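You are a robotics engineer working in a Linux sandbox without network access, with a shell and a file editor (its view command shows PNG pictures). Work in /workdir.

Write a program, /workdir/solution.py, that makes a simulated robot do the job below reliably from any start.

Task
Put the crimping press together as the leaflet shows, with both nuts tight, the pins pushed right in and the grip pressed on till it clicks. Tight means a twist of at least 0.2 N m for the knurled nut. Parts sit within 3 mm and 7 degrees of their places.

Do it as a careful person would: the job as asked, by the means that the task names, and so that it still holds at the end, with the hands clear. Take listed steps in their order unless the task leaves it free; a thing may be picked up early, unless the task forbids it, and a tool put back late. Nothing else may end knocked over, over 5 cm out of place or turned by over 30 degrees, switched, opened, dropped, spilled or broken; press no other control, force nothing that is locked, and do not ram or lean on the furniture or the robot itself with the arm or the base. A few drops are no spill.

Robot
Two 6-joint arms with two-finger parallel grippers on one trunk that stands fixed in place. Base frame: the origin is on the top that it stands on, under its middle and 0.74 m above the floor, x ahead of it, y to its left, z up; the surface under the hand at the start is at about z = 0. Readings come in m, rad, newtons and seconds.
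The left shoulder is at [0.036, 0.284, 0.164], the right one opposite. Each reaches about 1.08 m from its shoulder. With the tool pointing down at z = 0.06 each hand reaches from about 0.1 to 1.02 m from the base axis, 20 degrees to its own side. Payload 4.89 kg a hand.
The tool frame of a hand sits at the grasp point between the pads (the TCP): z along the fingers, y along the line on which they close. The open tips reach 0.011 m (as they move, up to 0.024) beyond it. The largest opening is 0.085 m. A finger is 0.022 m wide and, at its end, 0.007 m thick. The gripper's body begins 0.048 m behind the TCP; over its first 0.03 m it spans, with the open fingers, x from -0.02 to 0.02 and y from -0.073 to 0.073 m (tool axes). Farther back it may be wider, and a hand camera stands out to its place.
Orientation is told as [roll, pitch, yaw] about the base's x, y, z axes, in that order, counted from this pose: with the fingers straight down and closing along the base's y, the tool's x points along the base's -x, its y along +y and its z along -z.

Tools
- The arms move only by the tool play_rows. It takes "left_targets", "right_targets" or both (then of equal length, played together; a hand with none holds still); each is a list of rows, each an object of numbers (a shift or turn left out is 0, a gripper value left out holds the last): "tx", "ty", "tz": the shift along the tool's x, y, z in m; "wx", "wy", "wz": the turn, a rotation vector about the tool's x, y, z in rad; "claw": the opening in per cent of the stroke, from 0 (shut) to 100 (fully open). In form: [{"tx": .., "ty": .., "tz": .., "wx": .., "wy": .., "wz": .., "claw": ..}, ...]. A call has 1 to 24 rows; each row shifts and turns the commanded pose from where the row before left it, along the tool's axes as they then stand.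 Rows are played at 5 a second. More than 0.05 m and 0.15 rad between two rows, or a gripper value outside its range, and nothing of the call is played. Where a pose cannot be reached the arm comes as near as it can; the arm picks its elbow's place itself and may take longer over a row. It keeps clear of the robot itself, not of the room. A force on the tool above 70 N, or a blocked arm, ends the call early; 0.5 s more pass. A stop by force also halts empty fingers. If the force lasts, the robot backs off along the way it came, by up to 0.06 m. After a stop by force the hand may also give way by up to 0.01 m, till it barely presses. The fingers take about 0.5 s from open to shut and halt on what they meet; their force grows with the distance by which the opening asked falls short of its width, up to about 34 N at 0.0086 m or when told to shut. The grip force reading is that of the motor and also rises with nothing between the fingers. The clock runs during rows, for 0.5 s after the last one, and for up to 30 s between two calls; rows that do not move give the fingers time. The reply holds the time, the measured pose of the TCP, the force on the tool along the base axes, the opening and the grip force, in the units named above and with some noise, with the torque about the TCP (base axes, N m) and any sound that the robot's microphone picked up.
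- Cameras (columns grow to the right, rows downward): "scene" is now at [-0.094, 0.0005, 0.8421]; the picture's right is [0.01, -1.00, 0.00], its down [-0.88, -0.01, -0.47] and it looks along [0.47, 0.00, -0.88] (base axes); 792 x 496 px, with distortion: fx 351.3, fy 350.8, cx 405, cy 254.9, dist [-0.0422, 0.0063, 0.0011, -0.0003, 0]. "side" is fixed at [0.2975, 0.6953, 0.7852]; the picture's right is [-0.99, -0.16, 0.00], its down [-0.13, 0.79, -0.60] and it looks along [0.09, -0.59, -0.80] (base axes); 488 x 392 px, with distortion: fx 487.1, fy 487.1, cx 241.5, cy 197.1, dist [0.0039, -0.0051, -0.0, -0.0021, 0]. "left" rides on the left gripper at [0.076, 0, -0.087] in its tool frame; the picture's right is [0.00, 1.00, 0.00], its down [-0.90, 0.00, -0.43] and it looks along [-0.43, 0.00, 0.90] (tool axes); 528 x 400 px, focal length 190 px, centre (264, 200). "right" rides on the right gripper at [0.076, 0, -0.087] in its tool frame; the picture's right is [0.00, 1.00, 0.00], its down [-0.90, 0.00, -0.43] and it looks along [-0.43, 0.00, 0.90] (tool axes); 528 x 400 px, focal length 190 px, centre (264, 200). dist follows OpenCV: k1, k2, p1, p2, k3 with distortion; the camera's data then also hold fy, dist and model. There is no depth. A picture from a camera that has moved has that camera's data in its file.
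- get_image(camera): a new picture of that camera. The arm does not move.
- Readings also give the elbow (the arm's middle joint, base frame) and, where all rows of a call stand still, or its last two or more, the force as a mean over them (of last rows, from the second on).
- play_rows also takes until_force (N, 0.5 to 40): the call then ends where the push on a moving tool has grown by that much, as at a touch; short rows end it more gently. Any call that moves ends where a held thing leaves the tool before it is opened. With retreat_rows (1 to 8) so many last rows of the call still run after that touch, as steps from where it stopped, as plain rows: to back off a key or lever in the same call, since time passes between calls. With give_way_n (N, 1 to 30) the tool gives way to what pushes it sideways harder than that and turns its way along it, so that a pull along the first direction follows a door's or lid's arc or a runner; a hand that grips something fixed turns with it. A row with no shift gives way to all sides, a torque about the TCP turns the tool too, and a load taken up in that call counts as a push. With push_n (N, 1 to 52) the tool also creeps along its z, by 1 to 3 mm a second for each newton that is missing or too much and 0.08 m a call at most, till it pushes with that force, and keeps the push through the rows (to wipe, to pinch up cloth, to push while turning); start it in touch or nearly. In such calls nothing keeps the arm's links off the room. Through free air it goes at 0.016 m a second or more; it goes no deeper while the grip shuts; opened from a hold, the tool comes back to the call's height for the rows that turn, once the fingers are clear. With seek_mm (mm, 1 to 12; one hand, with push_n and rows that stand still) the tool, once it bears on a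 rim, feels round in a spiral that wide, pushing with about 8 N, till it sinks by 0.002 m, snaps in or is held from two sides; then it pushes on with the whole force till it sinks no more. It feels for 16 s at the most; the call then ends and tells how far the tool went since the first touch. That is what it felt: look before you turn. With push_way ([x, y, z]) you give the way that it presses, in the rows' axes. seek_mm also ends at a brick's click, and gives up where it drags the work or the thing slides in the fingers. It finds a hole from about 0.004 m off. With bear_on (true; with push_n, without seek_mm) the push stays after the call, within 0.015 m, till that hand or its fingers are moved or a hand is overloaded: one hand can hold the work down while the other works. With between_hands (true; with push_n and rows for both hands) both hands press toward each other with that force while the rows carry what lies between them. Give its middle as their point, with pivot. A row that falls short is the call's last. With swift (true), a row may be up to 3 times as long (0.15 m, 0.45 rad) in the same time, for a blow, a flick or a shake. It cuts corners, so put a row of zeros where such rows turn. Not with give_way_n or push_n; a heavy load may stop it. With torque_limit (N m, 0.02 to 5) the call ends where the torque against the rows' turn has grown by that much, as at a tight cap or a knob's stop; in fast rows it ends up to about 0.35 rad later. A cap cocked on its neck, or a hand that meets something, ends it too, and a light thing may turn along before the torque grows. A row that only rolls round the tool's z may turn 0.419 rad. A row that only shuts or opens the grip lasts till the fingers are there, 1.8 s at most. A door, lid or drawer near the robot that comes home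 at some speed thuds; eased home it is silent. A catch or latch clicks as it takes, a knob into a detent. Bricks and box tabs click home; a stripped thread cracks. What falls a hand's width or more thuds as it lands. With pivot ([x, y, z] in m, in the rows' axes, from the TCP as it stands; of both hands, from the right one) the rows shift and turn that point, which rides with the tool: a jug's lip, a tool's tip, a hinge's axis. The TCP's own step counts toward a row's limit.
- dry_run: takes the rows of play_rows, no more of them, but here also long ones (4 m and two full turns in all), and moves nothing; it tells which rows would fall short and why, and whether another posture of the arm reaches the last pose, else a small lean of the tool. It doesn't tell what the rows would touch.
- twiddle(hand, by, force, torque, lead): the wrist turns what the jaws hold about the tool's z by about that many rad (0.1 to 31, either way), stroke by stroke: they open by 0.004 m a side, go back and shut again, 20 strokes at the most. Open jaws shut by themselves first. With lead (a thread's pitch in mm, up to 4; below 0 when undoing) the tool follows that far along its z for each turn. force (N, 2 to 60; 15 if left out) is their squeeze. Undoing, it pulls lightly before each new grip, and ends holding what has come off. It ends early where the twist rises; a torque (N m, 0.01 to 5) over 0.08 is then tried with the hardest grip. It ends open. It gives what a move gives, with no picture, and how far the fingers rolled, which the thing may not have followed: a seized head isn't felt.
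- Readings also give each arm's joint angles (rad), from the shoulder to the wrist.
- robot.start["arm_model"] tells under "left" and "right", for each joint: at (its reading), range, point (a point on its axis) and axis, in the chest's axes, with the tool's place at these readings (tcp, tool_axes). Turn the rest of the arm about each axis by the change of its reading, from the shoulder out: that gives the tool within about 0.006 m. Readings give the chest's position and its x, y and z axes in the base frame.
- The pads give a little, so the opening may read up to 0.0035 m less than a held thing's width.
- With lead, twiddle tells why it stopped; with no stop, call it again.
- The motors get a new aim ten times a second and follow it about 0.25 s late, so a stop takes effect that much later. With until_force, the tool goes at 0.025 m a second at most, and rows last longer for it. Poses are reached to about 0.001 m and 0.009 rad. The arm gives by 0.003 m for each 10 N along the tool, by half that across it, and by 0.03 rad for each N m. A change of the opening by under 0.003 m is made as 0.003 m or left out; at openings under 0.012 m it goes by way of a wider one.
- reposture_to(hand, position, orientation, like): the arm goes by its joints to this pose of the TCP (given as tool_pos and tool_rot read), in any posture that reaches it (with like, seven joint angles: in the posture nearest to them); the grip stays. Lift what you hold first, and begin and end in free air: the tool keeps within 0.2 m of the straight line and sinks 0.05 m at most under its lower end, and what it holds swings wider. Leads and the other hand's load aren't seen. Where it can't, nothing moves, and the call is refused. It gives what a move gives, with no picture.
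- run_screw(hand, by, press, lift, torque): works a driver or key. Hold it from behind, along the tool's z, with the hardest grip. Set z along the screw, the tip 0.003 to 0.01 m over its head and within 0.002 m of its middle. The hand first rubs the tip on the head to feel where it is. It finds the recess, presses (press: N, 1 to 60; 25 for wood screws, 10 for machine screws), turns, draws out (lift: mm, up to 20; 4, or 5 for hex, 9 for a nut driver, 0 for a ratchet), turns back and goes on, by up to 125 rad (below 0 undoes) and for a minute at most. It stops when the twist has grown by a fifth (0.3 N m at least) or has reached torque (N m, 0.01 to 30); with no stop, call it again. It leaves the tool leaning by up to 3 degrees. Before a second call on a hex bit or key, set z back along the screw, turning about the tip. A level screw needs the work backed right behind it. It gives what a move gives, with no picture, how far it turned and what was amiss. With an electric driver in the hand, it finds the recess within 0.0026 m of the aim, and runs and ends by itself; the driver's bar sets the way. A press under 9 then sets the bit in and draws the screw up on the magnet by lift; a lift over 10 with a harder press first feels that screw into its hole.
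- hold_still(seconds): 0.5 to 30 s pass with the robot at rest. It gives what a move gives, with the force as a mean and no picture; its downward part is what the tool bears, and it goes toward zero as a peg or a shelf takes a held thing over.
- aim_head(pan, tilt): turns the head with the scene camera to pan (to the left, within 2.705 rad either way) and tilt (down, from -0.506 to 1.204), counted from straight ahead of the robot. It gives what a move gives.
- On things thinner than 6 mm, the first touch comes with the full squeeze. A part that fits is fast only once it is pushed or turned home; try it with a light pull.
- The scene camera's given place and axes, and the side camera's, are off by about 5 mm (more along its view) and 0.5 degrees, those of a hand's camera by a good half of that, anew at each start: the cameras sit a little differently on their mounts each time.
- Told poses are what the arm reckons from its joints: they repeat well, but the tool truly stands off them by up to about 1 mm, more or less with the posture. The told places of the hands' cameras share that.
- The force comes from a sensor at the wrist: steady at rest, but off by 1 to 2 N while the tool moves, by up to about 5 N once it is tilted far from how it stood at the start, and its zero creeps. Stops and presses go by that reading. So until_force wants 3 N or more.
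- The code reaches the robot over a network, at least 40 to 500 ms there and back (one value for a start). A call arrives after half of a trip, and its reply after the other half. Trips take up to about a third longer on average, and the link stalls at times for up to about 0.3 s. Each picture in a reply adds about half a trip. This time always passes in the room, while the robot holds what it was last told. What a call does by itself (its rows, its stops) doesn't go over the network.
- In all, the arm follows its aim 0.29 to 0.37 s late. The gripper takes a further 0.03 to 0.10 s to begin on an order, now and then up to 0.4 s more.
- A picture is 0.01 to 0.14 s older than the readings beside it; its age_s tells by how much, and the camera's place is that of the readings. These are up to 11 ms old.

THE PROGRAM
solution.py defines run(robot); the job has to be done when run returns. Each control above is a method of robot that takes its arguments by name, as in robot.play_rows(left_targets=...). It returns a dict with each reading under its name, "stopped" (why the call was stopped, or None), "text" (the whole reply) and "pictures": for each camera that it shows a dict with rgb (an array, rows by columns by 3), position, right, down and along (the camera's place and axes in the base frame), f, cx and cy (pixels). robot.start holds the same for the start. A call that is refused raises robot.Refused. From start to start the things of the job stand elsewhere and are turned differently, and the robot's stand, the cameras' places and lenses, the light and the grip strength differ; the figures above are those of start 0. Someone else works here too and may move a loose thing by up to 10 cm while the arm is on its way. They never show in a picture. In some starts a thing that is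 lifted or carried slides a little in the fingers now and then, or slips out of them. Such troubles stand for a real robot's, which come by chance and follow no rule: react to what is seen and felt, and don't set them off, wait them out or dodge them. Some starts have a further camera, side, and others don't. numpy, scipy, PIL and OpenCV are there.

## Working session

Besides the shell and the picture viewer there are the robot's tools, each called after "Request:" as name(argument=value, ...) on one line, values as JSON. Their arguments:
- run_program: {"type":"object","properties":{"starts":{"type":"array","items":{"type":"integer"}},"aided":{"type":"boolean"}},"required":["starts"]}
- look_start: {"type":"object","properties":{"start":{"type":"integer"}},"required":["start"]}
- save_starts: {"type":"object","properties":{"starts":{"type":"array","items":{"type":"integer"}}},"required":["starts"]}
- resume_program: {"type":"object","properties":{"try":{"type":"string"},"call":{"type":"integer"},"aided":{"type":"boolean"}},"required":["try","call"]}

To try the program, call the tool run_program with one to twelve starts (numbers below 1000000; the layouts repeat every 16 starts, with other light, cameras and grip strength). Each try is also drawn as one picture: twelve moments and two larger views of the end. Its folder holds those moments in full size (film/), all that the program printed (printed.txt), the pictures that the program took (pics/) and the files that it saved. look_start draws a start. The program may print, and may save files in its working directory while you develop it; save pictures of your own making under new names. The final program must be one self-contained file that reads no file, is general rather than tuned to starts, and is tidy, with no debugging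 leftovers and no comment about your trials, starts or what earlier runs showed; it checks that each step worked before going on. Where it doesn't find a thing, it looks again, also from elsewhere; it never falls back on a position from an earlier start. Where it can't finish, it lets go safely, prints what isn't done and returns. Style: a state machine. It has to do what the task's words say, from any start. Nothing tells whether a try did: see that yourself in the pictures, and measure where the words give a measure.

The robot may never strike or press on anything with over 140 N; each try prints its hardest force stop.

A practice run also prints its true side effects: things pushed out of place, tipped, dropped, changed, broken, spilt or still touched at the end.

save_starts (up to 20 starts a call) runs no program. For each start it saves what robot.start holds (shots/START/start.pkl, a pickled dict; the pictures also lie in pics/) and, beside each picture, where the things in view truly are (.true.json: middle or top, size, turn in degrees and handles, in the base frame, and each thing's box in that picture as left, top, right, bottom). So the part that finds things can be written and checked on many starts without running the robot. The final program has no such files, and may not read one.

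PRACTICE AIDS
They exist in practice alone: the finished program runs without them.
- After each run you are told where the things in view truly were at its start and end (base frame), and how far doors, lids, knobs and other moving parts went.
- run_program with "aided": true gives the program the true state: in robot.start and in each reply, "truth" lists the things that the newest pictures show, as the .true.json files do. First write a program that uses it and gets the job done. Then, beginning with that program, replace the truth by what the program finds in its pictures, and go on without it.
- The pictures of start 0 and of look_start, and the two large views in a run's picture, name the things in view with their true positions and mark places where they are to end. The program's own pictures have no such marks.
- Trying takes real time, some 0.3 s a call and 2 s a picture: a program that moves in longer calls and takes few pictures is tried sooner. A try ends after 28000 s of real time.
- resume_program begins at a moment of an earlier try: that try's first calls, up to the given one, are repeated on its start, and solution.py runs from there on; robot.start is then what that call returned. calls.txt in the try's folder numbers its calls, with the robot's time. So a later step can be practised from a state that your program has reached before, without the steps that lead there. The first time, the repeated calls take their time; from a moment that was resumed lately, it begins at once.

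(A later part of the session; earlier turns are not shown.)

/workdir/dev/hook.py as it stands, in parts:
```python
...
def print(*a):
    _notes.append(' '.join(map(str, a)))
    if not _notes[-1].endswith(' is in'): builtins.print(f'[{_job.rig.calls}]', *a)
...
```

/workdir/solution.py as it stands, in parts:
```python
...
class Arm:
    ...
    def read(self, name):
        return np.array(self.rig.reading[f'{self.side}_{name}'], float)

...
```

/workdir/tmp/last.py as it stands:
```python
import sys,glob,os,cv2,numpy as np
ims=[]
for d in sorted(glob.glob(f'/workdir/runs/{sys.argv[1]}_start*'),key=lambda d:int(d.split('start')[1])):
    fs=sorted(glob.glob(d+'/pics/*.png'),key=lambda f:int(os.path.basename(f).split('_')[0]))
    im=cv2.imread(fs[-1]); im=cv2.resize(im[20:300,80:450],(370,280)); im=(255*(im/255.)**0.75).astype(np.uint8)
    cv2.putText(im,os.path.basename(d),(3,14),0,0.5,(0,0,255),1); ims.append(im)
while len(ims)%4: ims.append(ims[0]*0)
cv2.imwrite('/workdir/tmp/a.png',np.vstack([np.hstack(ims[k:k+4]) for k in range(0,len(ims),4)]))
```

```bash
cd /workdir && cmp solution.py tmp/final_v5.py && echo same && python3 -c "import ast;ast.parse(open('solution.py').read());print('parses')" && timeout 60 python3 tmp/last.py 037; ls -la tmp/a.png
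```

```text
same
parses
-rw-r--r-- 1 agent agent 1921681 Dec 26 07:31 tmp/a.png
```

View /workdir/tmp/a.png

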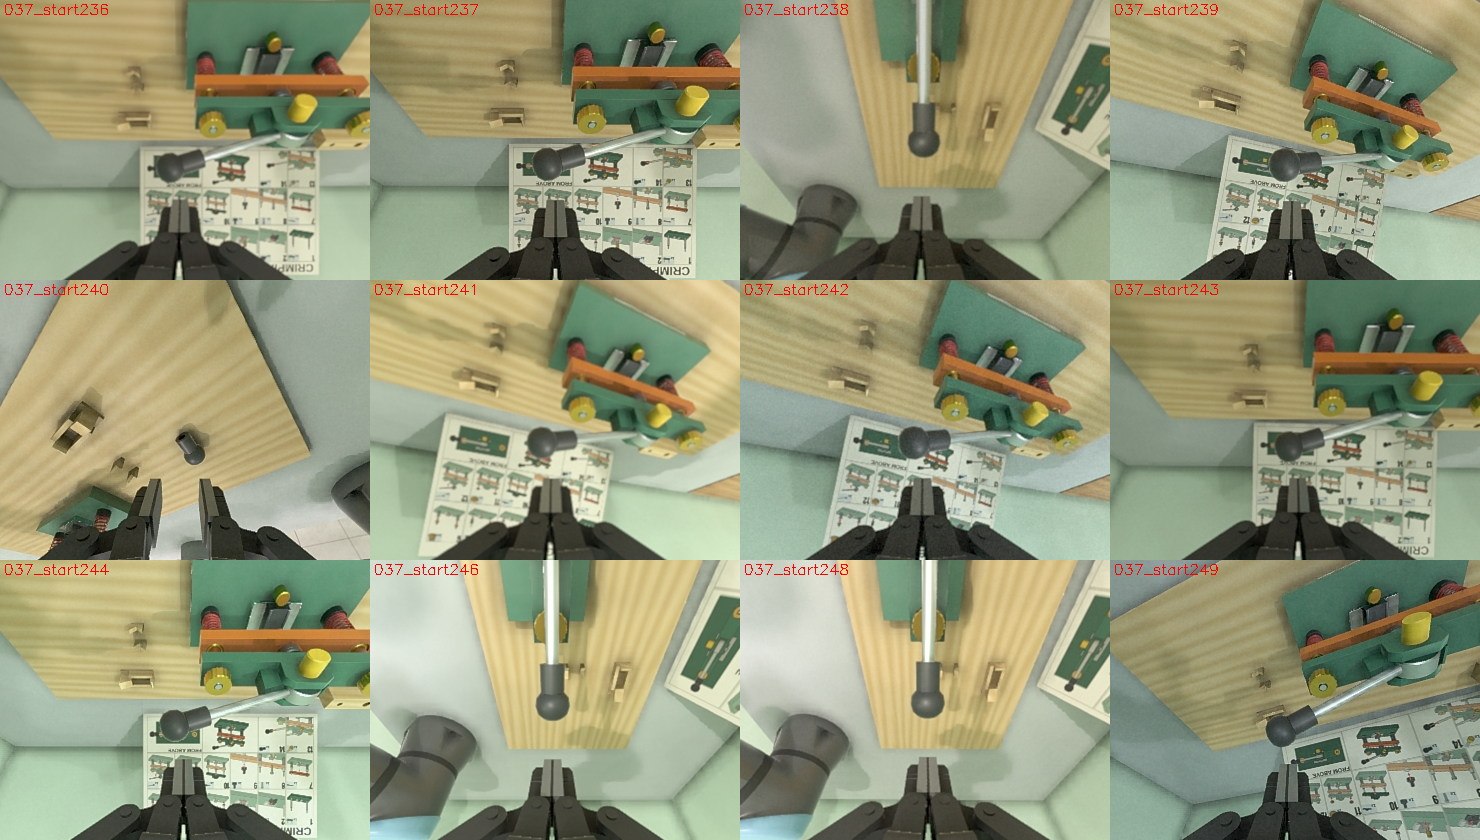

